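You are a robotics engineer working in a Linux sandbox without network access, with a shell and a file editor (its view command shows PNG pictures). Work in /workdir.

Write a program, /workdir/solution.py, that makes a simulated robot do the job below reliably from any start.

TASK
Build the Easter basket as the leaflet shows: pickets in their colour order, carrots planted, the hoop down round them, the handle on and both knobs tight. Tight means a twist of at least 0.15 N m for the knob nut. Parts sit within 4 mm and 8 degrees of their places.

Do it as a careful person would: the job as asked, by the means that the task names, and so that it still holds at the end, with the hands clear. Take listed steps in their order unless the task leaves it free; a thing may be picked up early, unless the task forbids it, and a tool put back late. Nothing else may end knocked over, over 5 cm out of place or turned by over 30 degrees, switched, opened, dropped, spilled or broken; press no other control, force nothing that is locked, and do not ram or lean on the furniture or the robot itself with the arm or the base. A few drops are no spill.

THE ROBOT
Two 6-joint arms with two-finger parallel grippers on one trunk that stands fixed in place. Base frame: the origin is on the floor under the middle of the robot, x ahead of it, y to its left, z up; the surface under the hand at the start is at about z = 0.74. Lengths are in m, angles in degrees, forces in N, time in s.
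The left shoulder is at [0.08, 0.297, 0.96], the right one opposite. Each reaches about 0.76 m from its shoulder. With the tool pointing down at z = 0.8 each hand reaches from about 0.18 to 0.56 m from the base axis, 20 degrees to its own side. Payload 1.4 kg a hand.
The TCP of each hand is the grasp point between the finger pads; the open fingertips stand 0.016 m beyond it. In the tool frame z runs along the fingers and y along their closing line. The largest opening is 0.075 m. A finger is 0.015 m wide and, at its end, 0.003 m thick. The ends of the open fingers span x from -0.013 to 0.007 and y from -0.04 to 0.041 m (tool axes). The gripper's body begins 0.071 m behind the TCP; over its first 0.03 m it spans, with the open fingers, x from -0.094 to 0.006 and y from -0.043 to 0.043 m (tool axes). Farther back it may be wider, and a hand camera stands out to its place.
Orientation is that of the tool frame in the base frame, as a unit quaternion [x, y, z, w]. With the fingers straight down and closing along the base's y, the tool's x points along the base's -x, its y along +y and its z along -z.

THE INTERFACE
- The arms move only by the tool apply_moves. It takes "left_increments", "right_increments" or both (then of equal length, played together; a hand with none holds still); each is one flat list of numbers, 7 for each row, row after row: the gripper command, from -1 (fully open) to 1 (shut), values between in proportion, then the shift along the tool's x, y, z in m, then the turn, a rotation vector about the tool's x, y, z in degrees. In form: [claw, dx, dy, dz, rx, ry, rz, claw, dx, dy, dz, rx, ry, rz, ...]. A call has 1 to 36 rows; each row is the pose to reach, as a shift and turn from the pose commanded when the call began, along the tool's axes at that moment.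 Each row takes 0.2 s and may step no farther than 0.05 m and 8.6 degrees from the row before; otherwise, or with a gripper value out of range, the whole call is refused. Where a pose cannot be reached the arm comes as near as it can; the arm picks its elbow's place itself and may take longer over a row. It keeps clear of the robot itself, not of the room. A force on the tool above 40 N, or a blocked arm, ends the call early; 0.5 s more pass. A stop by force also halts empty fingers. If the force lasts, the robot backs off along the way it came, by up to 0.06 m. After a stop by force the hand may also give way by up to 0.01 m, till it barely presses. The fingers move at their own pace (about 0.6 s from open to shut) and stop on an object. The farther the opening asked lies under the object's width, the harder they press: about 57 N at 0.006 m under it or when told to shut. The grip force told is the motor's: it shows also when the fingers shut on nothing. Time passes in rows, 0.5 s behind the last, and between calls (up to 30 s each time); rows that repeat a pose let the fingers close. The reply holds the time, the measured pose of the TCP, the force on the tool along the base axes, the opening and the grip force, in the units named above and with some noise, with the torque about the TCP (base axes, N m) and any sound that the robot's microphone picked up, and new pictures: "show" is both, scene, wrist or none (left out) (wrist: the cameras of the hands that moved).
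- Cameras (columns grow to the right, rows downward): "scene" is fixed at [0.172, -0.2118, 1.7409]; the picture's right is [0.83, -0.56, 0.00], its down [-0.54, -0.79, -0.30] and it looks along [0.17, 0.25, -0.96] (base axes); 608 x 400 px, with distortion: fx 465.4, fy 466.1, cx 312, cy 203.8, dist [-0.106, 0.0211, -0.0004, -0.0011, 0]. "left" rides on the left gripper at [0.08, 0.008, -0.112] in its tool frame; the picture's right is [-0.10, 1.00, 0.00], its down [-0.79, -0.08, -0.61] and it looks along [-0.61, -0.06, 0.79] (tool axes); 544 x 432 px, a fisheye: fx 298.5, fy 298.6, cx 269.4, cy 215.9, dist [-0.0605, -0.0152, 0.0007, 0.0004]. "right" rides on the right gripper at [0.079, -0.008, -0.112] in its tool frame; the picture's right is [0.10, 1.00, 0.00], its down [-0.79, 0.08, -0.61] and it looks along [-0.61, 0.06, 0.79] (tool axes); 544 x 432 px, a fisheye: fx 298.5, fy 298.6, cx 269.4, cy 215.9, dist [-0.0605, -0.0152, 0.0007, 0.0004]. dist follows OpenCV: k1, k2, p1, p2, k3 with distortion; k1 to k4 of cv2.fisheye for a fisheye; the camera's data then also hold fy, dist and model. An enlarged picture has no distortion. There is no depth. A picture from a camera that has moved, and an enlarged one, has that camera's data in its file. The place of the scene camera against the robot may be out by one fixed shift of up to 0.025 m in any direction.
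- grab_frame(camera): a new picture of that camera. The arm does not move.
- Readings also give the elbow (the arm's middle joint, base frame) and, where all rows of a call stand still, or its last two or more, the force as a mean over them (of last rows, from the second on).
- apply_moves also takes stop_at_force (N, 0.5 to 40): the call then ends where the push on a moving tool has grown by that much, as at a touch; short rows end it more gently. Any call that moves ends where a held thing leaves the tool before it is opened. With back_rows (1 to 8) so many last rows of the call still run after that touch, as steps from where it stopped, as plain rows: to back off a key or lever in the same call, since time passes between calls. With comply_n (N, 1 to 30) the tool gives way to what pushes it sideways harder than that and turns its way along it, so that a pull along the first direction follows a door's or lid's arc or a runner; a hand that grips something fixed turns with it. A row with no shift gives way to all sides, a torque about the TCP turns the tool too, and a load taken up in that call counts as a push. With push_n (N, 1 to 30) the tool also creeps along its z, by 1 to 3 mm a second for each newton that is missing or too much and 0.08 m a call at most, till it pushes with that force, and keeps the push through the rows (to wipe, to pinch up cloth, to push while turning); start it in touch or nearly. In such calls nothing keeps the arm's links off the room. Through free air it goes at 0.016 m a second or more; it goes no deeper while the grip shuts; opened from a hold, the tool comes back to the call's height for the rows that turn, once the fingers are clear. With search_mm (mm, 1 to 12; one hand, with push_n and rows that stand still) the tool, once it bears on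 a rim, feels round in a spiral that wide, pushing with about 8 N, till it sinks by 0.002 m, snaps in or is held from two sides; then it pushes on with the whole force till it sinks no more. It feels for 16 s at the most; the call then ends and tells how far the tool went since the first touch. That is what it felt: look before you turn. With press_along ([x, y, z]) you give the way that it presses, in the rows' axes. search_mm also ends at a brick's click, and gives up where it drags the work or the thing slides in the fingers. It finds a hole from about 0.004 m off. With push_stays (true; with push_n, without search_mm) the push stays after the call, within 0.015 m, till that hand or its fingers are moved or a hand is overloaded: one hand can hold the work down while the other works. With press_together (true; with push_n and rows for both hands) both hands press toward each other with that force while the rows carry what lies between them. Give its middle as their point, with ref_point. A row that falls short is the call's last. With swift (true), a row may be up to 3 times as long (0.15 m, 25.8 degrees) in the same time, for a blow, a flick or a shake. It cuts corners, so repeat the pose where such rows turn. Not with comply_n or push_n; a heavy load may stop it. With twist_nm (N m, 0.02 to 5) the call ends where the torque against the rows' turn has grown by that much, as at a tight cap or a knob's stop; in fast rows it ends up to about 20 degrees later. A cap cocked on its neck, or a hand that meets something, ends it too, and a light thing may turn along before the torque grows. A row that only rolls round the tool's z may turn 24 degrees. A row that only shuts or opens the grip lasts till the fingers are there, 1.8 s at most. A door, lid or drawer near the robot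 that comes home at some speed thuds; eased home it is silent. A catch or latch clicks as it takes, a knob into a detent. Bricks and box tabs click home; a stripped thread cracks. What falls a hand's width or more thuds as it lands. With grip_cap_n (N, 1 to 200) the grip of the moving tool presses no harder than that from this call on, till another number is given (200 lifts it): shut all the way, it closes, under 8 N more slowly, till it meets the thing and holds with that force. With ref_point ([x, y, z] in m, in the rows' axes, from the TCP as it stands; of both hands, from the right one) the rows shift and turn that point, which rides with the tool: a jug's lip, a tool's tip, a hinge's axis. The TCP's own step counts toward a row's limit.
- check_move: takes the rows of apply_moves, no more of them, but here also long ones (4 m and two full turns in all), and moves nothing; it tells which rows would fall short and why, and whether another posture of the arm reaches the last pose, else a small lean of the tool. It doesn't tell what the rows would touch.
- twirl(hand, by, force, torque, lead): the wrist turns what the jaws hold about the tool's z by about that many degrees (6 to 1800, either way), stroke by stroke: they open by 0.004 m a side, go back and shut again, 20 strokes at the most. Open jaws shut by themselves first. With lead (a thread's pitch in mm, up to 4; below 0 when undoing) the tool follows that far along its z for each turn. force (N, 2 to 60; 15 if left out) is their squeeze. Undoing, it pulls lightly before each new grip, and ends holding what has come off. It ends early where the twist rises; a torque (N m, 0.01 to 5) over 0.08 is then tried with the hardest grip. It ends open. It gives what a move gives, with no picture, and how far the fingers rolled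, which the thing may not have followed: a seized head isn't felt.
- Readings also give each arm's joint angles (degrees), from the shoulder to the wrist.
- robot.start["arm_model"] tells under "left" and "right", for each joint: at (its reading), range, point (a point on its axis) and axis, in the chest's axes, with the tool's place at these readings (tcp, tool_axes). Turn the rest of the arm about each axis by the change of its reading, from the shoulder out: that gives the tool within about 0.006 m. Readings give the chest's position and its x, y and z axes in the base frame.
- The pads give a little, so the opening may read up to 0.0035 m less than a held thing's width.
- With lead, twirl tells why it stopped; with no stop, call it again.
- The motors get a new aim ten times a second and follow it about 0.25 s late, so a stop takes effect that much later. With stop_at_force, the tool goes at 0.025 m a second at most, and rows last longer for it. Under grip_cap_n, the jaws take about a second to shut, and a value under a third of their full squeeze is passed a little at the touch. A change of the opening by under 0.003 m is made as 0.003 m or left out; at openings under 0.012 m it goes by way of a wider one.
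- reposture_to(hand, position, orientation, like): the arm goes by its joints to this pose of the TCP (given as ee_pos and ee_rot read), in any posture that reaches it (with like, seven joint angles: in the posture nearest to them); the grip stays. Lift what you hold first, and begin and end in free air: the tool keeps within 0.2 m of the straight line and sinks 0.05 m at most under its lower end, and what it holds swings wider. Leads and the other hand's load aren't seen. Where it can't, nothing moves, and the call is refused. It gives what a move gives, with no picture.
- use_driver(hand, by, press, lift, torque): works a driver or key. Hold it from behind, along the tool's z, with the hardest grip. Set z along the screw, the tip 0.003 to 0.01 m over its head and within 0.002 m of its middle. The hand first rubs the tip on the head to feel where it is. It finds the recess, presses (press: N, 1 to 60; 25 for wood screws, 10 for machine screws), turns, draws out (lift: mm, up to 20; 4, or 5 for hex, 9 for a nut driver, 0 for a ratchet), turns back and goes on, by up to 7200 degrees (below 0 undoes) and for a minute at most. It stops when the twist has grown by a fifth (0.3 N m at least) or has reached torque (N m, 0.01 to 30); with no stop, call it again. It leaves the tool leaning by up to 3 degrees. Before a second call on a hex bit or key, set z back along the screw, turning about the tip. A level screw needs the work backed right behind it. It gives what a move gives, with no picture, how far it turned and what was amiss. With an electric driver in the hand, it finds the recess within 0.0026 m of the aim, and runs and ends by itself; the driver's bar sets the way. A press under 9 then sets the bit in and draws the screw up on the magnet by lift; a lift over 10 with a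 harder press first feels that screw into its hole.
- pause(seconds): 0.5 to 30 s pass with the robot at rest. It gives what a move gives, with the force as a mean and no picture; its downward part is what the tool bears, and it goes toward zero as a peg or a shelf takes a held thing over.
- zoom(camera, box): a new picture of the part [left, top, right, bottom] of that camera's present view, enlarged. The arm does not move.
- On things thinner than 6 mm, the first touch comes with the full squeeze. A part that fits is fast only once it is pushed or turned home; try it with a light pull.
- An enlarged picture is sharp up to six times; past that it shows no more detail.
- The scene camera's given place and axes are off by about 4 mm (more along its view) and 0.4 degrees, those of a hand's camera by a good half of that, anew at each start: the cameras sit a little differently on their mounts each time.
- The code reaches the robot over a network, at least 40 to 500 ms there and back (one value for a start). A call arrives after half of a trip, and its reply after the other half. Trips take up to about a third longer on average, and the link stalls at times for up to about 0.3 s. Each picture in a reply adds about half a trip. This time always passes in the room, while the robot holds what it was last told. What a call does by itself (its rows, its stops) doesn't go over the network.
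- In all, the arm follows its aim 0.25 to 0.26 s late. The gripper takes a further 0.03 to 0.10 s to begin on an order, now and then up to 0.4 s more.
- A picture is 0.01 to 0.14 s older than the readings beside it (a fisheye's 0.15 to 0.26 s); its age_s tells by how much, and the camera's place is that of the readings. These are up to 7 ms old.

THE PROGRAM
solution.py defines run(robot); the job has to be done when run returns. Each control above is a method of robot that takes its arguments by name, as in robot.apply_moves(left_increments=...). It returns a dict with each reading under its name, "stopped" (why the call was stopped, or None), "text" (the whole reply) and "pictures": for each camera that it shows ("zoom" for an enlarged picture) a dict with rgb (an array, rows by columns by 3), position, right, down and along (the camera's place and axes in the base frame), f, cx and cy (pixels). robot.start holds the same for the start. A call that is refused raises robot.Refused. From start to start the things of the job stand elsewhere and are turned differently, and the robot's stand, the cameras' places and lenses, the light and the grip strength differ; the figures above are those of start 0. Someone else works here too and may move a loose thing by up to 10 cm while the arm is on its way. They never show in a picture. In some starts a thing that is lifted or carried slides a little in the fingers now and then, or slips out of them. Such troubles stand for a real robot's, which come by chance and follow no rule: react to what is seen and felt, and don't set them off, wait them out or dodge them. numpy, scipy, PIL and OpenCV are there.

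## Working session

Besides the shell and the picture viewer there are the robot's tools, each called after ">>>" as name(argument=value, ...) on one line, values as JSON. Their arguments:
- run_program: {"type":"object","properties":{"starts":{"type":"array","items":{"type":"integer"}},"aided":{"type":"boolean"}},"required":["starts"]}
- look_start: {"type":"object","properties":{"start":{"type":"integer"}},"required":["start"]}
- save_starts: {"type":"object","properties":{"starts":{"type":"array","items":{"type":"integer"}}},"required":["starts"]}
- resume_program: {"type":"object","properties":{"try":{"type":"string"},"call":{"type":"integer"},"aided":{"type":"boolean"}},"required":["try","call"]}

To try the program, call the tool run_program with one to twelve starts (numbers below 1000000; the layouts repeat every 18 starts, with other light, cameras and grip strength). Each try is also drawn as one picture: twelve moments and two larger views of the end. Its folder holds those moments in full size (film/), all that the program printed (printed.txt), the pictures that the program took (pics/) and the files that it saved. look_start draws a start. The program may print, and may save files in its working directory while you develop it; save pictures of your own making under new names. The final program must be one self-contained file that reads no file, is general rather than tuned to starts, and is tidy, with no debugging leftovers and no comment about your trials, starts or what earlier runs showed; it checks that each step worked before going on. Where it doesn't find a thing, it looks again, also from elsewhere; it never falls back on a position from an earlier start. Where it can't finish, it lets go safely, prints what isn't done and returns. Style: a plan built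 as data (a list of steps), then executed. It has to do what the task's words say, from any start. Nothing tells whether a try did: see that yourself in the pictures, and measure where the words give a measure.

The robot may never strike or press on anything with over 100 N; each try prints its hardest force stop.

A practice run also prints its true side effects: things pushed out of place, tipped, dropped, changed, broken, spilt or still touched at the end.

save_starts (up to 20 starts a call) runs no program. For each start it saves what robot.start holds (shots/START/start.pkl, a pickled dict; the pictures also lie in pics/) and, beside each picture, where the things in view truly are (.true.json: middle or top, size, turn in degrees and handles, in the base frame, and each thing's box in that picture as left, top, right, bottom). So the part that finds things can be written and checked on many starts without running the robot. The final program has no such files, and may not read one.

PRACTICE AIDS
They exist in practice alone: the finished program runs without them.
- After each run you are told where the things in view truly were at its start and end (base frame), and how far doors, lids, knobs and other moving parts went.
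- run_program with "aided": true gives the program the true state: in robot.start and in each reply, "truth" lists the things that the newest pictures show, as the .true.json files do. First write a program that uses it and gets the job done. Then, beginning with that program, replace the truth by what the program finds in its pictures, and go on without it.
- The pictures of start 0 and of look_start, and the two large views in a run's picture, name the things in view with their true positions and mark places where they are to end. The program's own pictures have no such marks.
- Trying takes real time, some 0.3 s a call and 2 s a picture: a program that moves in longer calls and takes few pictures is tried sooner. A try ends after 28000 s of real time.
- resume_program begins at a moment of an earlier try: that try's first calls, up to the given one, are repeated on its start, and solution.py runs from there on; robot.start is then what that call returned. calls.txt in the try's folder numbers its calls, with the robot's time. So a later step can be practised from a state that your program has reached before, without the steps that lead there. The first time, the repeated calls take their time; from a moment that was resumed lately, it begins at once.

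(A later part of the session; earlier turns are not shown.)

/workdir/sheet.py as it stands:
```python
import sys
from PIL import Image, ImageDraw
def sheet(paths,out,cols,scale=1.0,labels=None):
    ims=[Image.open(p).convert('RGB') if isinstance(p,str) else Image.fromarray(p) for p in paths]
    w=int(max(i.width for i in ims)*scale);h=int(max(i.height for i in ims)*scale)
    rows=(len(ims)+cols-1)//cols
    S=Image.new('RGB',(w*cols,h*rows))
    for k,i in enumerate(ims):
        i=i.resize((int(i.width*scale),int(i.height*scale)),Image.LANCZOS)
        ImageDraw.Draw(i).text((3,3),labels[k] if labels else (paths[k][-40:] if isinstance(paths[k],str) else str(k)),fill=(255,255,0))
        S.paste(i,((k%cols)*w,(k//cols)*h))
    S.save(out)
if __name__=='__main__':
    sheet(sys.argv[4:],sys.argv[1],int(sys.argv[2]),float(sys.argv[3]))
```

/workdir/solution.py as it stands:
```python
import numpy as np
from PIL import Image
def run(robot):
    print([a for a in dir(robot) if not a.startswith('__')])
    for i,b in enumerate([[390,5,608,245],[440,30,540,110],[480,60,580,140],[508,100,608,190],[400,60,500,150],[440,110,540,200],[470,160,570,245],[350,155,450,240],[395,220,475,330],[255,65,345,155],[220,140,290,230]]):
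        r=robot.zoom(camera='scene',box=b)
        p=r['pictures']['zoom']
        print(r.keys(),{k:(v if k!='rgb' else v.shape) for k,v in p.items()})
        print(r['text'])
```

View /workdir/v/z1.png

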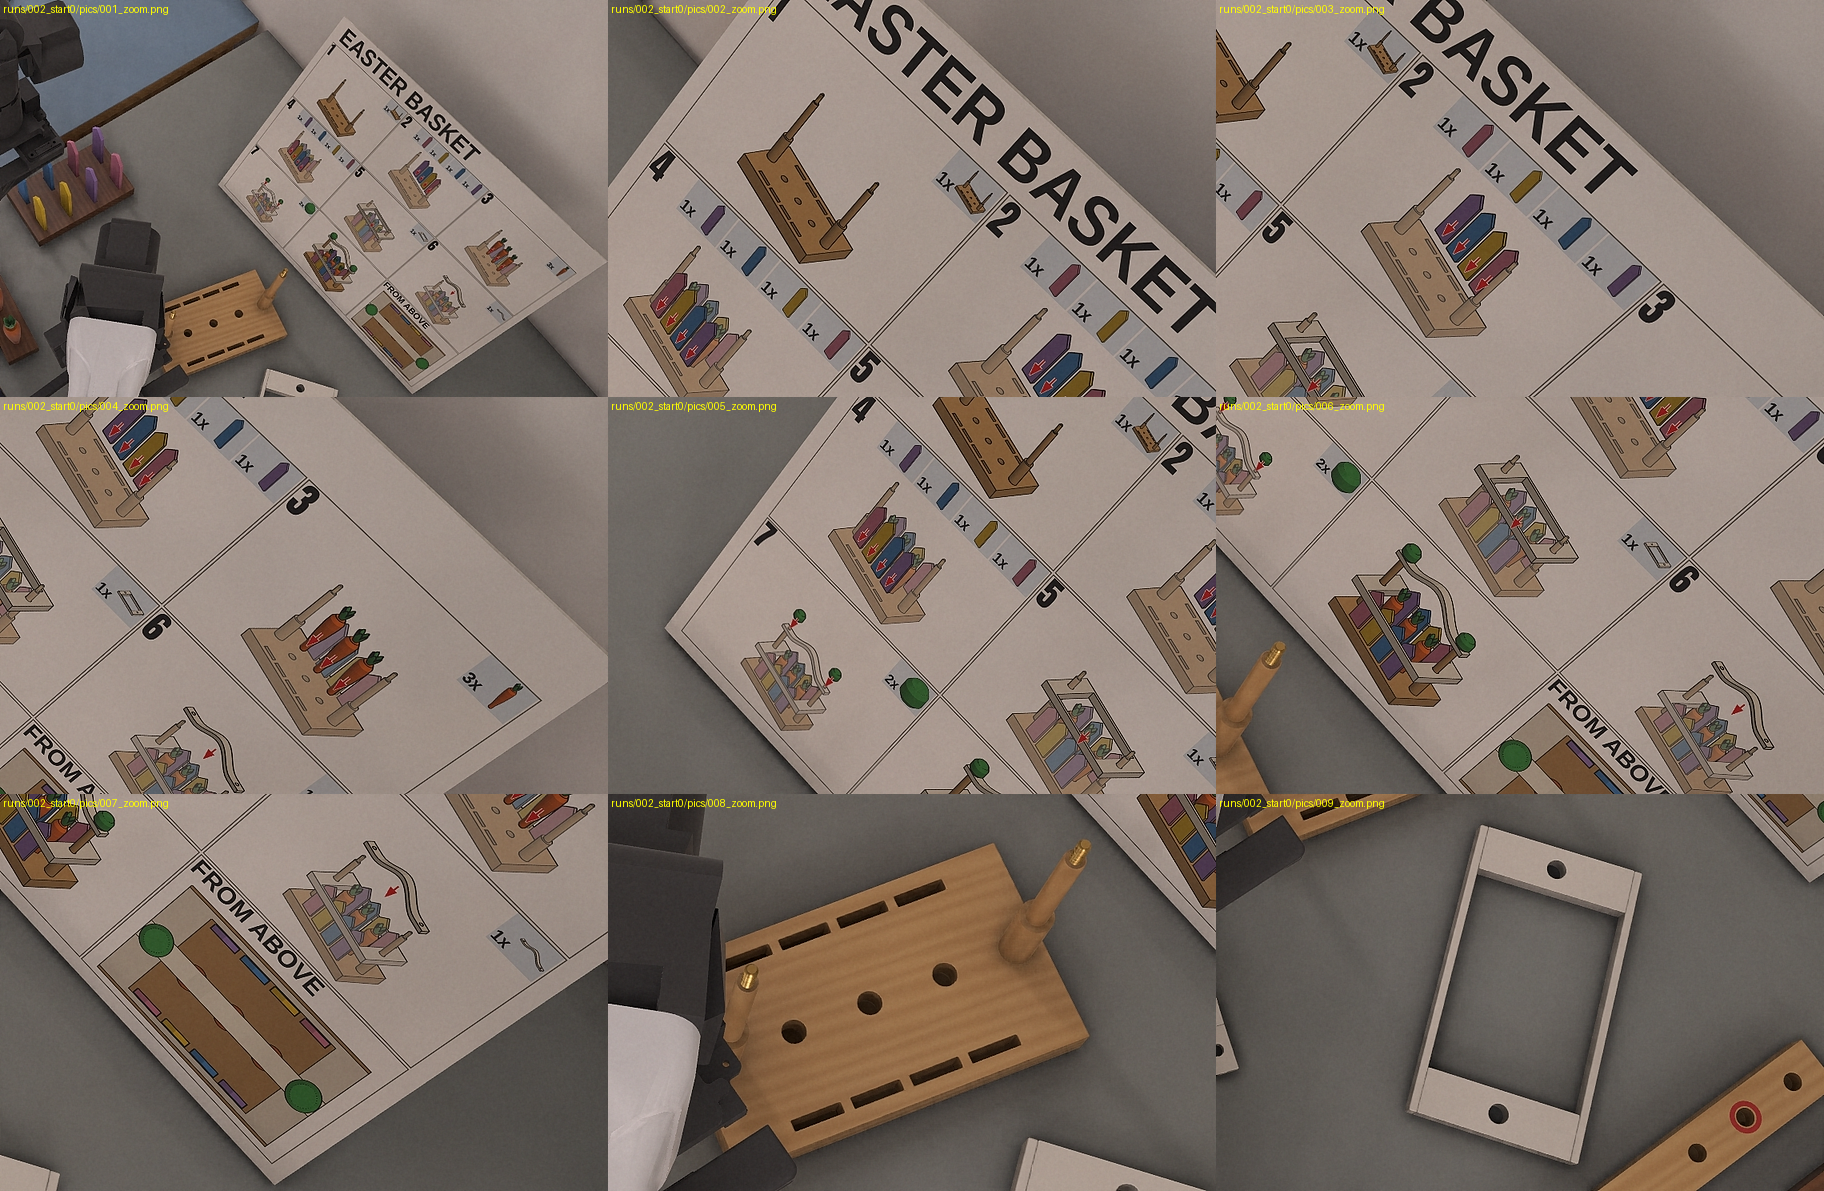

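View /workdir/runs/002_start0/film.png

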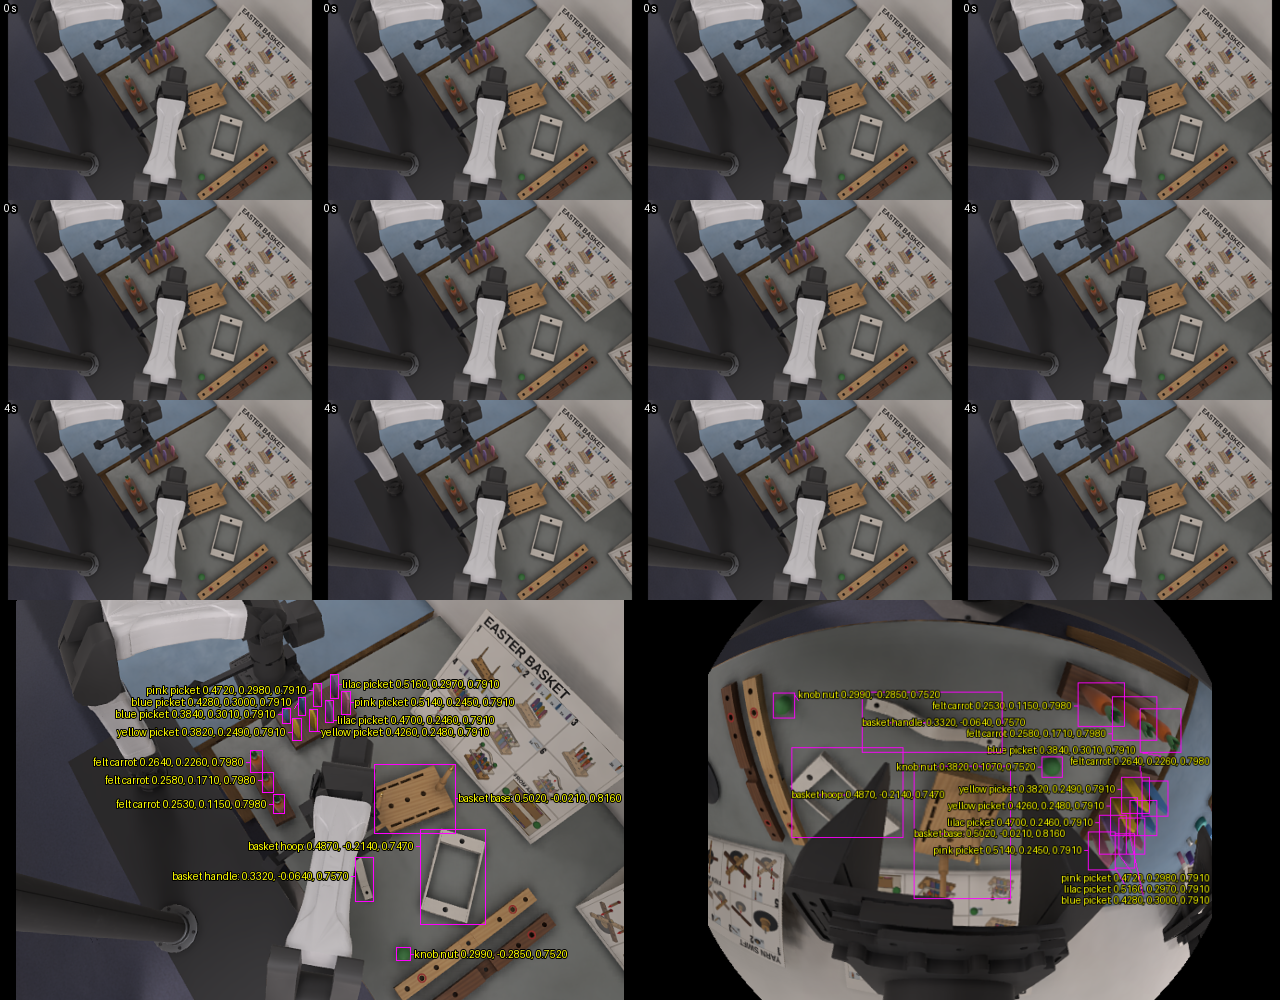

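```bash
cd /workdir; python3 -c "
import json,pickle,numpy as np
for s in range(18):
    d=pickle.load(open(f'shots/{s}/start.pkl','rb'))
    T={}
    for c in ['scene','left','right']:
        for t in json.load(open(f'shots/{s}/pics/000_{c}.true.json'))['things']:
            T[(t['name'],tuple(t['centre']))]=t
    T=list(T.values())
    print('==',s,'L',d['left_ee_pos'],'R',d['right_ee_pos'],'chest',d['chest position'],'cam',d['pictures']['scene']['position'],d['pictures']['scene']['f'],d['pictures']['left']['f'],d['pictures']['left']['rgb'].shape,d['pictures']['scene']['rgb'].shape,d['pictures']['left']['model'])
    o=''
    for t in T:
        if 'picket' in t['name'] or 'carrot' in t['name']: continue
        o+=f\"{t['name'].split()[-1]} {t['centre']} {t['yaw']:.0f}; \"
    print(o)
    P=[t for t in T if 'picket' in t['name']]
    C=[t for t in T if 'carrot' in t['name']]
    print('  pickets',len(P),np.mean([t['centre'] for t in P],0).round(3),P[0]['yaw'],''.join(t['name'][0] for t in sorted(P,key=lambda t:(t['centre'][0]))),'carrots',len(C),np.mean([t['centre'] for t in C],0).round(3),C[0]['yaw'], set(t['name'] for t in T)-{'basket base','pink picket','yellow picket','blue picket','lilac picket','felt carrot','basket hoop','basket handle','knob nut'}, set(tuple(t['size']) for t in T)-{(0.184, 0.108, 0.152),(0.025, 0.005, 0.091),(0.023, 0.023, 0.103),(0.184, 0.103, 0.014),(0.184, 0.018, 0.034),(0.027, 0.027, 0.023)})
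"
```

```text
== 0 L [0.304, 0.2549, 0.9653] R [0.2688, -0.0453, 0.9657] chest [-0.0001, -0.0001, 0.96] cam [ 0.172  -0.2118  1.7409] 465.4 298.5 (432, 544, 3) (400, 608, 3) fisheye
base [0.502, -0.021, 0.816] 167; hoop [0.487, -0.214, 0.747] -142; handle [0.332, -0.064, 0.757] 73; nut [0.299, -0.285, 0.752] -61; nut [0.382, 0.107, 0.752] 103; 
  pickets 8 [0.449 0.273 0.791] -92.0 ybyblppl carrots 3 [0.258 0.171 0.798] -96.0 set() set()
== 1 L [0.2776, 0.4467, 0.9635] R [0.2868, -0.1715, 1.0127] chest [-0.0001, 0.0001, 0.96] cam [ 0.2187 -0.7983  1.2484] 429.6 298.5 (432, 544, 3) (400, 608, 3) fisheye
base [0.449, -0.079, 0.816] -141; hoop [0.456, -0.267, 0.747] -11; handle [0.295, -0.088, 0.757] -88; nut [0.236, -0.224, 0.752] -138; nut [0.351, -0.377, 0.752] -172; 
  pickets 8 [0.452 0.166 0.791] -95.0 ybyblppl carrots 3 [0.267 0.102 0.798] -92.0 set() set()
== 2 L [0.2807, 0.434, 0.9635] R [0.3394, -0.2007, 0.9658] chest [-0.0, 0.0001, 0.96] cam [ 0.1662 -0.3185  1.7828] 432.9 298.5 (432, 544, 3) (400, 608, 3) fisheye
base [0.41, -0.078, 0.816] 100; hoop [0.447, -0.302, 0.747] -171; handle [0.216, -0.133, 0.757] 66; nut [0.537, -0.027, 0.752] 85; nut [0.241, -0.36, 0.752] 80; 
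  pickets 8 [0.486 0.146 0.791] -83.0 bybypllp carrots 3 [0.214 0.096 0.798] -86.0 set() set()
== 3 L [0.2746, 0.4431, 0.991] R [0.3403, -0.2012, 0.9659] chest [0.0001, -0.0001, 0.96] cam [0.0256 0.0901 1.816 ] 434.9 298.5 (432, 544, 3) (400, 608, 3) fisheye
base [0.428, -0.063, 0.816] -88; hoop [0.461, -0.304, 0.747] 125; handle [0.208, 0.219, 0.757] -89; nut [0.529, -0.163, 0.752] -40; nut [0.226, -0.172, 0.752] 103; 
  pickets 8 [0.441 0.118 0.791] -99.0 ybyblppl carrots 3 [0.258 0.015 0.798] -95.0 set() set()
== 4 L [0.3688, 0.2859, 0.9642] R [0.2701, -0.0346, 0.9655] chest [-0.0002, 0.0001, 0.9598] cam [ 0.2889 -0.0043  1.7231] 493.4 298.5 (432, 544, 3) (400, 608, 3) fisheye
base [0.549, 0.055, 0.816] -81; hoop [0.45, -0.167, 0.747] 72; handle [0.421, 0.102, 0.757] -91; nut [0.638, -0.08, 0.752] 84; nut [0.334, 0.047, 0.752] 33; 
  pickets 8 [0.544 0.274 0.791] -89.0 bybypllp carrots 3 [0.345 0.209 0.798] -100.0 set() set()
== 5 L [0.3727, 0.2161, 0.9658] R [0.323, -0.0909, 0.9658] chest [-0.0002, -0.0001, 0.9599] cam [-0.1076  0.0104  2.0307] 493.4 298.5 (432, 544, 3) (400, 608, 3) fisheye
base [0.408, 0.045, 0.816] 169; hoop [0.458, -0.19, 0.747] 99; handle [0.216, -0.117, 0.757] 104; nut [0.272, 0.023, 0.752] -2; nut [0.349, -0.157, 0.752] -155; 
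  pickets 8 [0.394 0.203 0.791] -91.0 ybyblppl carrots 3 [0.254 0.203 0.798] -92.0 set() set()
== 6 L [0.2584, 0.4706, 1.003] R [0.3082, -0.1275, 0.965] chest [-0.0, 0.0002, 0.9599] cam [0.1526 0.2293 1.7656] 407.4 298.5 (432, 544, 3) (400, 608, 3) fisheye
base [0.533, -0.023, 0.816] -105; hoop [0.477, -0.276, 0.747] -12; handle [0.426, -0.387, 0.757] -2; nut [0.343, -0.17, 0.752] -134; nut [0.409, -0.085, 0.752] -32; 
  pickets 8 [0.509 0.178 0.791] -92.0 ybyblppl carrots 3 [0.361 0.053 0.798] -99.0 set() set()
== 7 L [0.3235, 0.2279, 1.0162] R [0.3178, -0.0934, 0.9669] chest [-0.0001, 0.0001, 0.96] cam [ 0.1342 -0.0354  1.73  ] 487.4 298.5 (432, 544, 3) (400, 608, 3) fisheye
base [0.477, 0.036, 0.816] -24; hoop [0.491, -0.183, 0.747] 121; handle [0.281, -0.073, 0.757] -104; nut [0.291, -0.225, 0.752] 56; nut [0.361, -0.146, 0.752] -138; 
  pickets 8 [0.466 0.21  0.791] -87.0 bybypllp carrots 3 [0.299 0.146 0.798] -68.0 set() set()
== 8 L [0.2407, 0.4906, 0.9637] R [0.3131, -0.1154, 0.9665] chest [-0.0002, -0.0002, 0.96] cam [0.3156 0.3055 1.7685] 410.6 298.5 (432, 544, 3) (400, 608, 3) fisheye
base [0.491, 0.006, 0.816] 77; hoop [0.448, -0.224, 0.747] 96; handle [0.36, -0.05, 0.757] -92; nut [0.285, 0.11, 0.752] 67; nut [0.304, -0.141, 0.752] -101; 
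  pickets 8 [0.494 0.226 0.791] -90.0 byybpllp carrots 3 [0.363 0.168 0.798] -90.0 set() set()
== 9 L [0.2484, 0.4789, 0.9998] R [0.3223, -0.09, 0.9667] chest [0.0001, 0.0001, 0.9601] cam [0.2765 0.0195 1.8324] 474.9 298.5 (432, 544, 3) (400, 608, 3) fisheye
base [0.551, 0.002, 0.816] 164; hoop [0.586, -0.237, 0.747] 77; handle [0.385, -0.017, 0.757] -96; nut [0.412, -0.232, 0.752] 147; nut [0.294, -0.177, 0.752] -81; 
  pickets 8 [0.57  0.204 0.791] -93.0 ybyblppl carrots 3 [0.372 0.179 0.798] -105.0 set() set()
== 10 L [0.312, 0.2407, 0.9652] R [0.2687, -0.0421, 0.9667] chest [0.0002, 0.0002, 0.9602] cam [ 0.237  -0.1584  1.7661] 456.2 298.5 (432, 544, 3) (400, 608, 3) fisheye
base [0.545, 0.052, 0.816] -57; hoop [0.575, -0.202, 0.747] 50; handle [0.389, -0.004, 0.757] 73; nut [0.307, -0.196, 0.752] 85; nut [0.411, -0.13, 0.752] -145; 
  pickets 8 [0.576 0.256 0.791] -105.0 ybyblppl carrots 3 [0.366 0.247 0.798] -83.0 set() set()
== 11 L [0.3148, 0.2298, 0.9983] R [0.3224, -0.0868, 0.9662] chest [-0.0002, -0.0001, 0.9599] cam [ 0.22   -0.2623  1.7027] 453.1 298.5 (432, 544, 3) (400, 608, 3) fisheye
base [0.522, 0.031, 0.816] -166; hoop [0.475, -0.178, 0.747] 111; handle [0.333, -0.176, 0.757] 94; nut [0.618, -0.199, 0.752] 157; nut [0.311, 0.076, 0.752] -144; 
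  pickets 8 [0.515 0.19  0.791] -82.0 bybypllp carrots 3 [0.355 0.2   0.798] -90.0 set() set()
== 12 L [0.2941, 0.4158, 0.9669] R [0.3035, -0.2505, 0.9918] chest [0.0001, 0.0, 0.96] cam [0.165  0.0984 1.8193] 442.3 298.5 (432, 544, 3) (400, 608, 3) fisheye
base [0.459, -0.119, 0.816] 148; hoop [0.436, -0.346, 0.747] 74; handle [0.319, -0.311, 0.757] -94; nut [0.308, -0.15, 0.752] 2; nut [0.255, -0.262, 0.752] 114; 
  pickets 8 [0.461 0.057 0.791] -90.0 byybpllp carrots 3 [ 0.301 -0.007  0.798] -97.0 set() set()
== 13 L [0.2784, 0.283, 0.9648] R [0.3077, -0.2995, 0.964] chest [-0.0, 0.0, 0.96] cam [ 0.1002 -0.0491  1.7547] 459.2 298.5 (432, 544, 3) (400, 608, 3) fisheye
base [0.513, 0.085, 0.816] 90; hoop [0.302, -0.022, 0.747] 81; handle [0.191, -0.047, 0.757] -83; nut [0.376, 0.152, 0.752] 85; nut [0.417, -0.166, 0.752] -143; 
  pickets 8 [0.405 0.318 0.791] -80.0 bybypllp carrots 3 [0.255 0.283 0.798] -102.0 set() set()
== 14 L [0.2365, 0.4931, 1.0135] R [0.2686, -0.0579, 0.9659] chest [-0.0001, 0.0001, 0.96] cam [-0.0568  0.1206  2.1323] 493.4 298.5 (432, 544, 3) (400, 608, 3) fisheye
base [0.454, -0.029, 0.816] 117; hoop [0.448, -0.262, 0.747] 90; handle [0.296, -0.107, 0.757] -100; nut [0.207, -0.291, 0.752] -153; nut [0.293, 0.042, 0.752] 21; 
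  pickets 8 [0.436 0.195 0.791] -109.0 ybyblppl carrots 3 [0.27  0.166 0.798] -105.0 set() set()
== 15 L [0.2676, 0.4585, 0.9633] R [0.3547, -0.1777, 0.9659] chest [0.0001, -0.0, 0.9601] cam [0.0566 0.0803 1.7548] 380.4 298.5 (432, 544, 3) (400, 608, 3) fisheye
base [0.451, -0.052, 0.816] -29; hoop [0.436, -0.24, 0.747] 11; handle [0.251, -0.151, 0.757] -122; nut [0.266, -0.286, 0.752] 22; nut [0.266, -0.334, 0.752] -173; 
  pickets 8 [0.488 0.171 0.791] -88.0 bybypllp carrots 3 [0.29  0.15  0.798] -83.0 set() set()
== 16 L [0.2657, 0.4639, 0.9866] R [0.3056, -0.1326, 0.9654] chest [-0.0001, 0.0001, 0.9599] cam [0.2373 0.2474 1.8333] 399.2 298.5 (432, 544, 3) (400, 608, 3) fisheye
base [0.563, -0.038, 0.816] -68; hoop [0.562, -0.27, 0.747] 149; handle [0.426, 0.103, 0.757] -102; nut [0.35, -0.1, 0.752] -29; nut [0.296, -0.238, 0.752] -121; 
  pickets 8 [0.56  0.172 0.791] -87.0 bybypllp carrots 3 [0.345 0.131 0.798] -100.0 set() set()
== 17 L [0.3174, 0.234, 0.9651] R [0.2702, -0.0504, 0.966] chest [0.0002, -0.0, 0.96] cam [ 0.2389 -0.1342  1.7222] 443.0 298.5 (432, 544, 3) (400, 608, 3) fisheye
base [0.543, 0.13, 0.816] 168; hoop [0.503, -0.161, 0.747] 0; handle [0.3, 0.035, 0.757] -94; nut [0.299, -0.124, 0.752] 29; nut [0.622, -0.01, 0.752] 65; 
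  pickets 8 [0.536 0.284 0.791] -98.0 ybyblppl carrots 3 [0.36  0.169 0.798] -87.0 set() set()
```

```bash
cd /workdir; python3 sheet.py v/w1.png 3 1 shots/{0,1,2}/pics/000_left.png shots/{0,1,2}/pics/000_right.png shots/{4,7,10}/pics/000_right.png
```

```text
(no output)
```

View /workdir/v/w1.png

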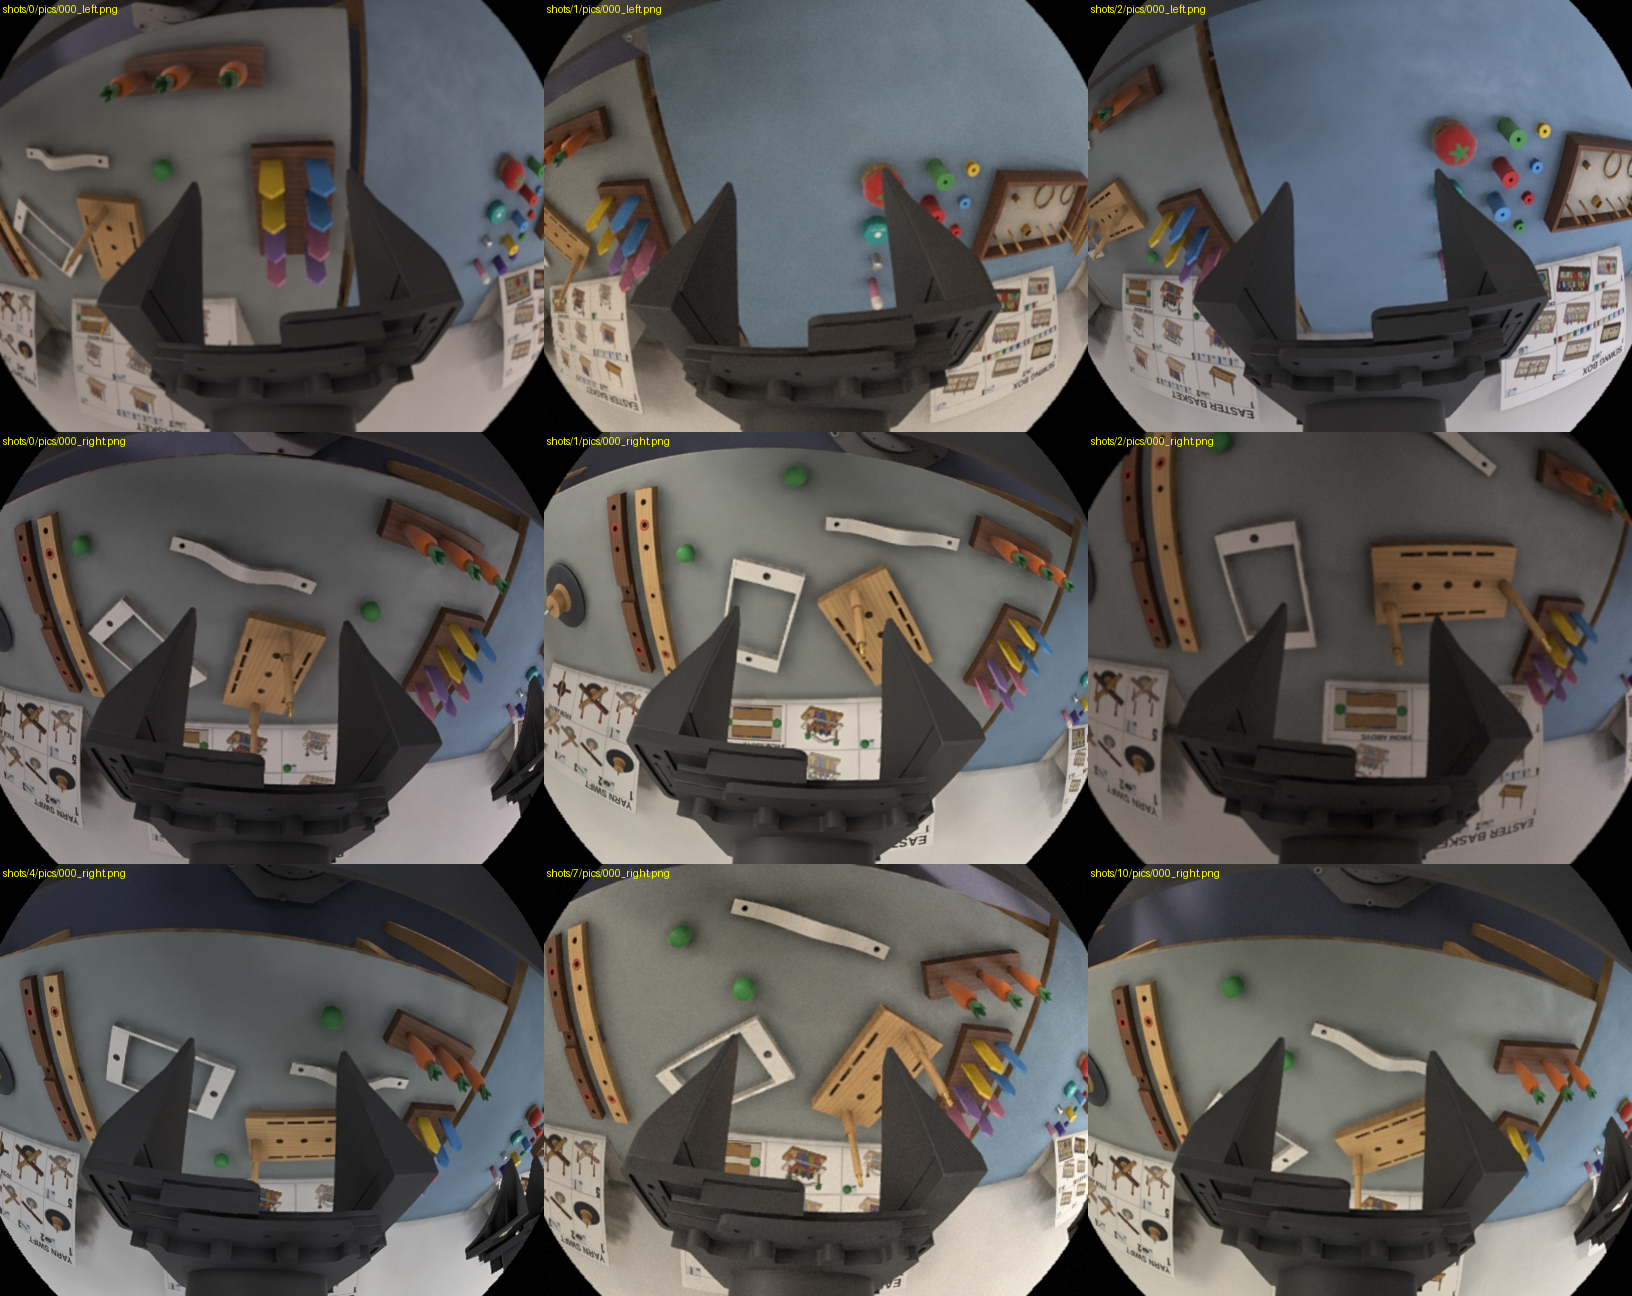

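```bash
mkdir -p /workdir/dev && cd /workdir && cat > dev/xlib.py <<'E'
import numpy as np, pickle, time
from scipy.spatial.transform import Rotation as Rot
np.set_printoptions(precision=4,suppress=True,linewidth=160)
def T_(R=None,p=None):
    T=np.eye(4)
    if R is not None: T[:3,:3]=R
    if p is not None: T[:3,3]=p
    return T
def inv(T): return T_(T[:3,:3].T,-T[:3,:3].T@T[:3,3])
def rv(v): return Rot.from_rotvec(v).as_matrix()
def lg(R): return Rot.from_matrix(R).as_rotvec()
def Rz(d): return rv([0,0,np.radians(d)])
def Ry(d): return rv([0,np.radians(d),0])
def Rx(d): return rv([np.radians(d),0,0])
DOWN=np.diag([-1.,1,-1])
def tool(p,yaw=0,tilt=0): return T_(Rz(yaw)@Ry(-tilt)@DOWN,p)
class X:
    def __init__(s,robot):
        s.r=robot; s.last=robot.start; s.log=[]
        s.cmd={h:s.pose(h) for h in('left','right')}
        s.grip={'left':-1,'right':-1}
    def pose(s,h): return T_(Rot.from_quat(s.last[h+'_ee_rot']).as_matrix(),s.last[h+'_ee_pos'])
    def rows(s,h,T,step=0.03,ang=7,hold=0,grip=None):
        D=inv(s.cmd[h])@T; w=np.degrees(lg(D[:3,:3]))
        n=int(max(1,np.ceil(np.linalg.norm(D[:3,3])/step),np.ceil(np.linalg.norm(w)/ang)))
        if grip is not None: s.grip[h]=grip
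        R=[[s.grip[h],*(D[:3,3]*k/n),*(w*k/n)] for k in range(1,n+1)]
        R+=[R[-1]]*hold
        return [float(x) for r in R for x in r]
    def go(s,h,T,step=0.03,ang=7,hold=0,grip=None,quiet=False,tag='',**kw):
        r=s.r.apply_moves(**{h+'_increments':s.rows(h,T,step,ang,hold,grip)},**kw)
        s.last=r; s.cmd[h]=T.copy()
        s.log.append(('go',h,T.copy(),{k:v for k,v in r.items() if k!='pictures'}))
        if not quiet: s.show(h,tag)
        return r
    def show(s,h,tag=''):
        r=s.last;P=s.pose(h);T=s.cmd[h]
        print(tag,h[0],'t%.1f'%r['clock'],'cmd',T[:3,3],'err mm',((P[:3,3]-T[:3,3])*1e3).round(1),'deg',np.degrees(lg(P[:3,:3]@T[:3,:3].T)).round(1),'F',r[h+'_force'],'w',r[h+'_width'],r['stopped'] or '')
    def pic(s,cam,box=None,tag=''):
        r=s.r.grab_frame(camera=cam) if box is None else s.r.zoom(camera=cam,box=box)
        p=r['pictures'][cam if box is None else 'zoom']
        s.log.append(('pic',cam,box,p,{k:v for k,v in s.last.items() if k!='pictures'},r.get('truth'),tag))
        return p
    def save(s): pickle.dump(s.log,open('log.pkl','wb'))
E
cat > dev/e1.py <<'E'
def run(robot):
    import os,sys
    print(os.getcwd(),os.path.exists('/workdir/dev/xlib.py'),sys.version,os.cpu_count())
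    x=X(robot)
    h='right'
    x.go('left',tool([0.28,0.42,1.0],20))
    print(x.last['text'])
    print({k:v for k,v in x.last.items() if k not in('text','truth','pictures')})
    x.go(h,tool([0.36,-0.1,0.95],30,0))
    T0=x.cmd[h].copy()
    for ax in range(3):
        for d in [1,2,3,4,6,8,7,6,5,4,2,0,-2,0]:
            T=T0.copy();T[ax,3]+=d*1e-3
            x.go(h,T,tag='ax%d %d'%(ax,d))
    for k in range(3):
        x.last=robot.pause(seconds=2);x.show(h,'pause')
    r=robot.check_move(right_increments=x.rows(h,tool([0.6,0,0.85],30,0),step=0.2))
    print(r)
    r=robot.check_move(right_increments=[-1,0,0,0,0,0,0])
    print({k:v for k,v in r.items() if k!='truth'})
    x.save()
E
cat dev/xlib.py dev/e1.py > solution.py
```

```text
(no output)
```

>>> run_program(starts=[0])

```text
start 0: the program ran to its end; ended at 53 s after 49 calls; force stops 0; side effects: none; picture: runs/003_start0/film.png
truly, at the start (base frame, m): basket base middle [0.502, -0.021, 0.816], turned 167.0 degrees; pink picket middle [0.472, 0.298, 0.791], turned -92.0 degrees; yellow picket middle [0.426, 0.248, 0.791], turned -92.0 degrees; blue picket middle [0.384, 0.301, 0.791], turned -92.0 degrees; lilac picket middle [0.516, 0.297, 0.791], turned -92.0 degrees; lilac picket middle [0.47, 0.246, 0.791], turned -92.0 degrees; blue picket middle [0.428, 0.3, 0.791], turned -92.0 degrees; yellow picket middle [0.382, 0.249, 0.791], turned -92.0 degrees; pink picket middle [0.514, 0.245, 0.791], turned -92.0 degrees; felt carrot middle [0.264, 0.226, 0.798], turned -96.0 degrees; felt carrot middle [0.258, 0.171, 0.798], turned -96.0 degrees; felt carrot middle [0.253, 0.115, 0.798], turned -96.0 degrees; basket hoop middle [0.487, -0.214, 0.747], turned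 -142.0 degrees; basket handle middle [0.332, -0.064, 0.757], turned 73.0 degrees; knob nut middle [0.299, -0.285, 0.752], turned -61.0 degrees; knob nut middle [0.382, 0.107, 0.752], turned 103.0 degrees
truly, at the end (base frame, m): basket base middle [0.502, -0.021, 0.816], turned 167.0 degrees; pink picket middle [0.472, 0.298, 0.791], turned -92.0 degrees; yellow picket middle [0.426, 0.248, 0.791], turned -92.0 degrees; blue picket middle [0.384, 0.301, 0.791], turned -92.0 degrees; lilac picket middle [0.516, 0.297, 0.791], turned -92.0 degrees; lilac picket middle [0.47, 0.246, 0.791], turned -92.0 degrees; blue picket middle [0.428, 0.3, 0.791], turned -92.0 degrees; yellow picket middle [0.382, 0.249, 0.791], turned -92.0 degrees; pink picket middle [0.514, 0.245, 0.791], turned -92.0 degrees; felt carrot middle [0.264, 0.226, 0.798], turned -96.0 degrees; felt carrot middle [0.258, 0.171, 0.798], turned -96.0 degrees; felt carrot middle [0.253, 0.115, 0.798], turned -96.0 degrees; basket hoop middle [0.487, -0.214, 0.747], turned -142.0 degrees; basket handle middle [0.332, -0.064, 0.757], turned 73.0 degrees; knob nut middle [0.299, -0.285, 0.752], turned -61.0 degrees; knob nut middle [0.382, 0.107, 0.752], turned 103.0 degrees
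 0.95] err mm [-1.2  0.2 -3.4] deg [-0.2  0.7 -0.1] F [0.7, 0.2, 0.2] w 0.075 
ax2 1 r t31.5 cmd [ 0.36  -0.1    0.951] err mm [-1.4  0.5 -4.2] deg [-0.2  0.7 -0.1] F [-0.7, 0.1, -1.6] w 0.075 
ax2 2 r t32.5 cmd [ 0.36  -0.1    0.952] err mm [-1.4  0.5 -5. ] deg [-0.2  0.7 -0.1] F [-0.5, -0.4, -0.4] w 0.075 
ax2 3 r t33.4 cmd [ 0.36  -0.1    0.953] err mm [-1.3  0.5 -6. ] deg [-0.2  0.7 -0.1] F [-1.1, 0.5, -0.8] w 0.075 
ax2 4 r t34.4 cmd [ 0.36  -0.1    0.954] err mm [-1.6  0.3 -5.7] deg [-0.2  0.7 -0.1] F [-2.5, -2.1, -2.2] w 0.075 
ax2 6 r t35.3 cmd [ 0.36  -0.1    0.956] err mm [-1.   0.4 -6. ] deg [-0.1  0.6 -0.1] F [-0.5, -0.8, -2.1] w 0.075 
ax2 8 r t36.3 cmd [ 0.36  -0.1    0.958] err mm [-0.7  0.6 -5.5] deg [-0.   0.6 -0.1] F [-3.2, -1.8, -2.3] w 0.075 
ax2 7 r t37.2 cmd [ 0.36  -0.1    0.957] err mm [-0.3  0.9 -4.3] deg [-0.   0.5 -0.1] F [-1.0, -0.3, -1.3] w 0.075 
ax2 6 r t38.2 cmd [ 0.36  -0.1    0.956] err mm [-0.1  1.  -3.3] deg [-0.   0.5 -0.1] F [0.4, 0.7, 0.9] w 0.075 
ax2 5 r t39.2 cmd [ 0.36  -0.1    0.955] err mm [ 0.2  0.9 -2.5] deg [ 0.   0.4 -0.1] F [1.6, 1.5, 0.5] w 0.075 
ax2 4 r t40.1 cmd [ 0.36  -0.1    0.954] err mm [-0.4  0.8 -1.9] deg [-0.   0.5 -0.1] F [3.0, 0.7, 0.9] w 0.075 
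ax2 2 r t41.0 cmd [ 0.36  -0.1    0.952] err mm [-1.4  0.6 -1.9] deg [-0.2  0.7  0. ] F [1.8, 1.8, 1.1] w 0.075 
ax2 0 r t42.0 cmd [ 0.36 -0.1   0.95] err mm [-1.6  0.2 -1.4] deg [-0.2  0.7 -0.1] F [2.7, 1.5, 0.6] w 0.075 
ax2 -2 r t43.0 cmd [ 0.36  -0.1    0.948] err mm [-1.4  0.5 -0.9] deg [-0.2  0.7 -0.1] F [0.7, 1.2, 1.2] w 0.075 
ax2 0 r t43.9 cmd [ 0.36 -0.1   0.95] err mm [-1.5  0.6 -2.9] deg [-0.2  0.7  0. ] F [0.8, 0.7, 1.0] w 0.075 
pause r t46.7 cmd [ 0.36 -0.1   0.95] err mm [-1.5  0.6 -2.8] deg [-0.2  0.7  0. ] F [0.8, 1.0, -0.3] w 0.075 
pause r t49.4 cmd [ 0.36 -0.1   0.95] err mm [-1.5  0.6 -2.8] deg [-0.2  0.7  0. ] F [1.1, 0.5, -0.1] w 0.075 
pause r t52.1 cmd [ 0.36 -0.1   0.95] err mm [-1.5  0.6 -2.8] deg [-0.2  0.7  0. ] F [1.9, 0.4, -0.6] w 0.075 
{'stopped': None, 'text': 'right hand would fall short: row 1, 2 (row 1: joint 4 at its end (1 is at the shoulder); short by 0.048 m and 0.0 degrees; no clear posture reaches the last pose from here)', 'right hand would fall short': 'row 1, 2 (row 1: joint 4 at its end (1 is at the shoulder); short by 0.048 m and 0.0 degrees; no clear posture reaches the last pose from here)', 'pictures': {}}
{'stopped': None, 'text': 'every row is in reach', 'every row is in reach': '', 'pictures': {}}
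```

```bash
cd /workdir; head -60 runs/003_start0/printed.txt; ls runs/003_start0
```

```text
/workdir/runs/003_start0 True 3.13.15 (main, Aug  5 2026, 12:25:43) [GCC 15.3.0] 2
 l t1.9 cmd [0.28 0.42 1.  ] err mm [-1.8  2.3 -3. ] deg [0.7 0.1 0. ] F [-4.2, -3.2, -3.6] w 0.075 
clock: 1.9
left_ee_pos: [0.2782, 0.4223, 0.997]
left_ee_rot: [-0.174, 0.985, 0.006, 0.0]
left_force: [-4.2, -3.2, -3.6]
left_moment: [0.07, -0.06, 0.03]
left_width: 0.075
left_grip_force: 0.1
left_joint angles: [-27.5, 4.5, 0.0, 96.0, 79.3, 90.7, -7.6]
left_elbow: [0.0959, 0.3191, 1.2229]
right_ee_pos: [0.2688, -0.0453, 0.9657]
right_ee_rot: [-0.002, 1.0, 0.007, 0.0]
right_force: [-1.1, 0.2, -1.2]
right_moment: [-0.02, 0.0, 0.0]
right_width: 0.075
right_grip_force: 0.1
right_joint angles: [45.0, 18.6, 0.0, 86.1, 74.7, 89.5, 44.8]
right_elbow: [0.1341, -0.2258, 1.2102]
left joints allow a turn about the tool's z of: [110.0, -130.0]
chest position: [-0.0001, -0.0001, 0.96]
chest axes: [[1.0, 0.0, 0.0], [0.0, 1.0, 0.0], [0.0, 0.0, 1.0]]
{'stopped': None, 'clock': 1.9, 'left_ee_pos': [0.2782, 0.4223, 0.997], 'left_ee_rot': [-0.174, 0.985, 0.006, 0.0], 'left_force': [-4.2, -3.2, -3.6], 'left_moment': [0.07, -0.06, 0.03], 'left_width': 0.075, 'left_grip_force': 0.1, 'left_joint angles': [-27.5, 4.5, 0.0, 96.0, 79.3, 90.7, -7.6], 'left_elbow': [0.0959, 0.3191, 1.2229], 'right_ee_pos': [0.2688, -0.0453, 0.9657], 'right_ee_rot': [-0.002, 1.0, 0.007, 0.0], 'right_force': [-1.1, 0.2, -1.2], 'right_moment': [-0.02, 0.0, 0.0], 'right_width': 0.075, 'right_grip_force': 0.1, 'right_joint angles': [45.0, 18.6, 0.0, 86.1, 74.7, 89.5, 44.8], 'right_elbow': [0.1341, -0.2258, 1.2102], "left joints allow a turn about the tool's z of": [110.0, -130.0], 'chest position': [-0.0001, -0.0001, 0.96], 'chest axes': [[1.0, 0.0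, 0.0], [0.0, 1.0, 0.0], [0.0, 0.0, 1.0]]}
 r t3.6 cmd [ 0.36 -0.1   0.95] err mm [-1.5 -0.5  1.3] deg [ 0.6 -0.3 -0.1] F [-1.0, -0.5, 0.2] w 0.075 
ax0 1 r t4.8 cmd [ 0.361 -0.1    0.95 ] err mm [-1.4  0.7  0.8] deg [ 0.6 -0.3 -0.1] F [-3.3, -2.0, -0.2] w 0.075 
ax0 2 r t5.7 cmd [ 0.362 -0.1    0.95 ] err mm [-1.5  2.1  0.8] deg [ 0.6 -0.3  0. ] F [-5.0, -3.8, -1.9] w 0.075 
ax0 3 r t6.7 cmd [ 0.363 -0.1    0.95 ] err mm [-1.4  1.8  0.9] deg [ 0.6 -0.4 -0.1] F [-3.6, -1.4, -1.6] w 0.075 
ax0 4 r t7.6 cmd [ 0.364 -0.1    0.95 ] err mm [-1.5  2.1  0.8] deg [ 0.6 -0.3 -0.1] F [-4.6, -2.8, -2.0] w 0.075 
ax0 6 r t8.6 cmd [ 0.366 -0.1    0.95 ] err mm [-1.5  2.9  1.2] deg [ 0.6 -0.5 -0.1] F [-3.9, -1.3, -0.9] w 0.075 
ax0 8 r t9.6 cmd [ 0.368 -0.1    0.95 ] err mm [-1.7  2.6  0.9] deg [ 0.6 -0.5 -0.1] F [-2.3, -2.2, -1.0] w 0.075 
ax0 7 r t10.5 cmd [ 0.367 -0.1    0.95 ] err mm [-1.   2.4  1.1] deg [ 0.6 -0.4 -0.1] F [-2.4, -1.2, -1.4] w 0.075 
ax0 6 r t11.5 cmd [ 0.366 -0.1    0.95 ] err mm [0.1 2.6 1.1] deg [ 0.6 -0.5 -0.1] F [-0.9, -0.8, -0.1] w 0.075 
ax0 5 r t12.5 cmd [ 0.365 -0.1    0.95 ] err mm [0.9 2.7 1.1] deg [ 0.6 -0.5 -0.1] F [-0.7, 0.9, 0.5] w 0.075 
ax0 4 r t13.4 cmd [ 0.364 -0.1    0.95 ] err mm [ 0.9  2.3 -0.1] deg [ 0.4 -0.2 -0.1] F [2.3, 1.1, 0.4] w 0.075 
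ax0 2 r t14.4 cmd [ 0.362 -0.1    0.95 ] err mm [ 0.5  1.5 -2.1] deg [0.1 0.1 0. ] F [3.2, 1.7, 1.1] w 0.075 
ax0 0 r t15.4 cmd [ 0.36 -0.1   0.95] err mm [ 0.6  0.3 -3.6] deg [-0.   0.6  0. ] F [3.5, 2.5, 1.8] w 0.075 
ax0 -2 r t16.3 cmd [ 0.358 -0.1    0.95 ] err mm [ 0.5 -0.5 -4.1] deg [-0.2  0.8  0.1] F [3.3, 1.7, 0.4] w 0.075 
ax0 0 r t17.3 cmd [ 0.36 -0.1   0.95] err mm [-1.3 -0.9 -4.4] deg [-0.2  0.8  0. ] F [2.1, 0.5, 0.0] w 0.075 
ax1 1 r t18.2 cmd [ 0.36  -0.099  0.95 ] err mm [-1.6 -1.5 -4.3] deg [-0.2  0.9  0.1] F [0.9, 0.7, -0.7] w 0.075 
ax1 2 r t19.2 cmd [ 0.36  -0.098  0.95 ] err mm [-1.4 -2.2 -4. ] deg [-0.2  0.8  0. ] F [-0.2, -1.3, -0.9] w 0.075 
ax1 3 r t20.1 cmd [ 0.36  -0.097  0.95 ] err mm [-1.  -1.8 -3.3] deg [-0.1  0.6  0. ] F [-2.3, -1.2, -1.1] w 0.075 
ax1 4 r t21.1 cmd [ 0.36  -0.096  0.95 ] err mm [-1.3 -2.2 -2.9] deg [-0.   0.5  0. ] F [-2.1, -2.2, -0.5] w 0.075 
ax1 6 r t22.0 cmd [ 0.36  -0.094  0.95 ] err mm [-1.  -1.6 -1.4] deg [0.1 0.3 0. ] F [-1.3, -1.7, -0.8] w 0.075 
ax1 8 r t23.0 cmd [ 0.36  -0.092  0.95 ] err mm [-1.2 -2.2 -0.9] deg [0.2 0.2 0. ] F [-2.5, -2.4, -1.0] w 0.075 
ax1 7 r t23.9 cmd [ 0.36  -0.093  0.95 ] err mm [-0.6 -0.8 -0.1] deg [ 0.4 -0.   0. ] F [-0.8, -1.3, -0.9] w 0.075 
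ax1 6 r t24.9 cmd [ 0.36  -0.094  0.95 ] err mm [-0.4  0.  -0.1] deg [ 0.4 -0.   0. ] F [-2.0, -1.0, -0.9] w 0.075 
ax1 5 r t25.8 cmd [ 0.36  -0.095  0.95 ] err mm [-0.1  0.9 -0.1] deg [ 0.4 -0.1  0. ] F [1.7, 0.5, 0.0] w 0.075 
ax1 4 r t26.8 cmd [ 0.36  -0.096  0.95 ] err mm [1. 1. 0.] deg [ 0.4 -0.1 -0.2] F [2.4, 2.3, 0.0] w 0.075 
ax1 2 r t27.7 cmd [ 0.36  -0.098  0.95 ] err mm [ 0.3  2.3 -0.4] deg [ 0.4 -0.  -0.2] F [2.1, 1.7, 1.2] w 0.075 
ax1 0 r t28.7 cmd [ 0.36 -0.1   0.95] err mm [-0.3  2.3 -1.6] deg [ 0.1  0.3 -0.1] F [3.9, 3.3, 1.0] w 0.075 
ax1 -2 r t29.6 cmd [ 0.36  -0.102  0.95 ] err mm [-0.9  2.  -3.4] deg [-0.1  0.6 -0.1] F [2.7, 2.1, 1.3] w 0.075 
ax1 0 r t30.6 cmd [ 0.36 -0.1   0.95] err mm [-1.2  0.2 -3.4] deg [-0.2  0.7 -0.1] F [0.7, 0.2, 0.2] w 0.075 
ax2 1 r t31.5 cmd [ 0.36  -0.1    0.951] err mm [-1.4  0.5 -4.2] deg [-0.2  0.7 -0.1] F [-0.7, 0.1, -1.6] w 0.075 
ax2 2 r t32.5 cmd [ 0.36  -0.1    0.952] err mm [-1.4  0.5 -5. ] deg [-0.2  0.7 -0.1] F [-0.5, -0.4, -0.4] w 0.075 
ax2 3 r t33.4 cmd [ 0.36  -0.1    0.953] err mm [-1.3  0.5 -6. ] deg [-0.2  0.7 -0.1] F [-1.1, 0.5, -0.8] w 0.075 
ax2 4 r t34.4 cmd [ 0.36  -0.1    0.954] err mm [-1.6  0.3 -5.7] deg [-0.2  0.7 -0.1] F [-2.5, -2.1, -2.2] w 0.075 
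ax2 6 r t35.3 cmd [ 0.36  -0.1    0.956] err mm [-1.   0.4 -6. ] deg [-0.1  0.6 -0.1] F [-0.5, -0.8, -2.1] w 0.075 
ax2 8 r t36.3 cmd [ 0.36  -0.1    0.958] err mm [-0.7  0.6 -5.5] deg [-0.   0.6 -0.1] F [-3.2, -1.8, -2.3] w 0.075 
ax2 7 r t37.2 cmd [ 0.36  -0.1    0.957] err mm [-0.3  0.9 -4.3] deg [-0.   0.5 -0.1] F [-1.0, -0.3, -1.3] w 0.075 
ax2 6 r t38.2 cmd [ 0.36  -0.1    0.956] err mm [-0.1  1.  -3.3] deg [-0.   0.5 -0.1] F [0.4, 0.7, 0.9] w 0.075 
calls.txt
film
film.png
log.pkl
pics
printed.txt
solution.py
```

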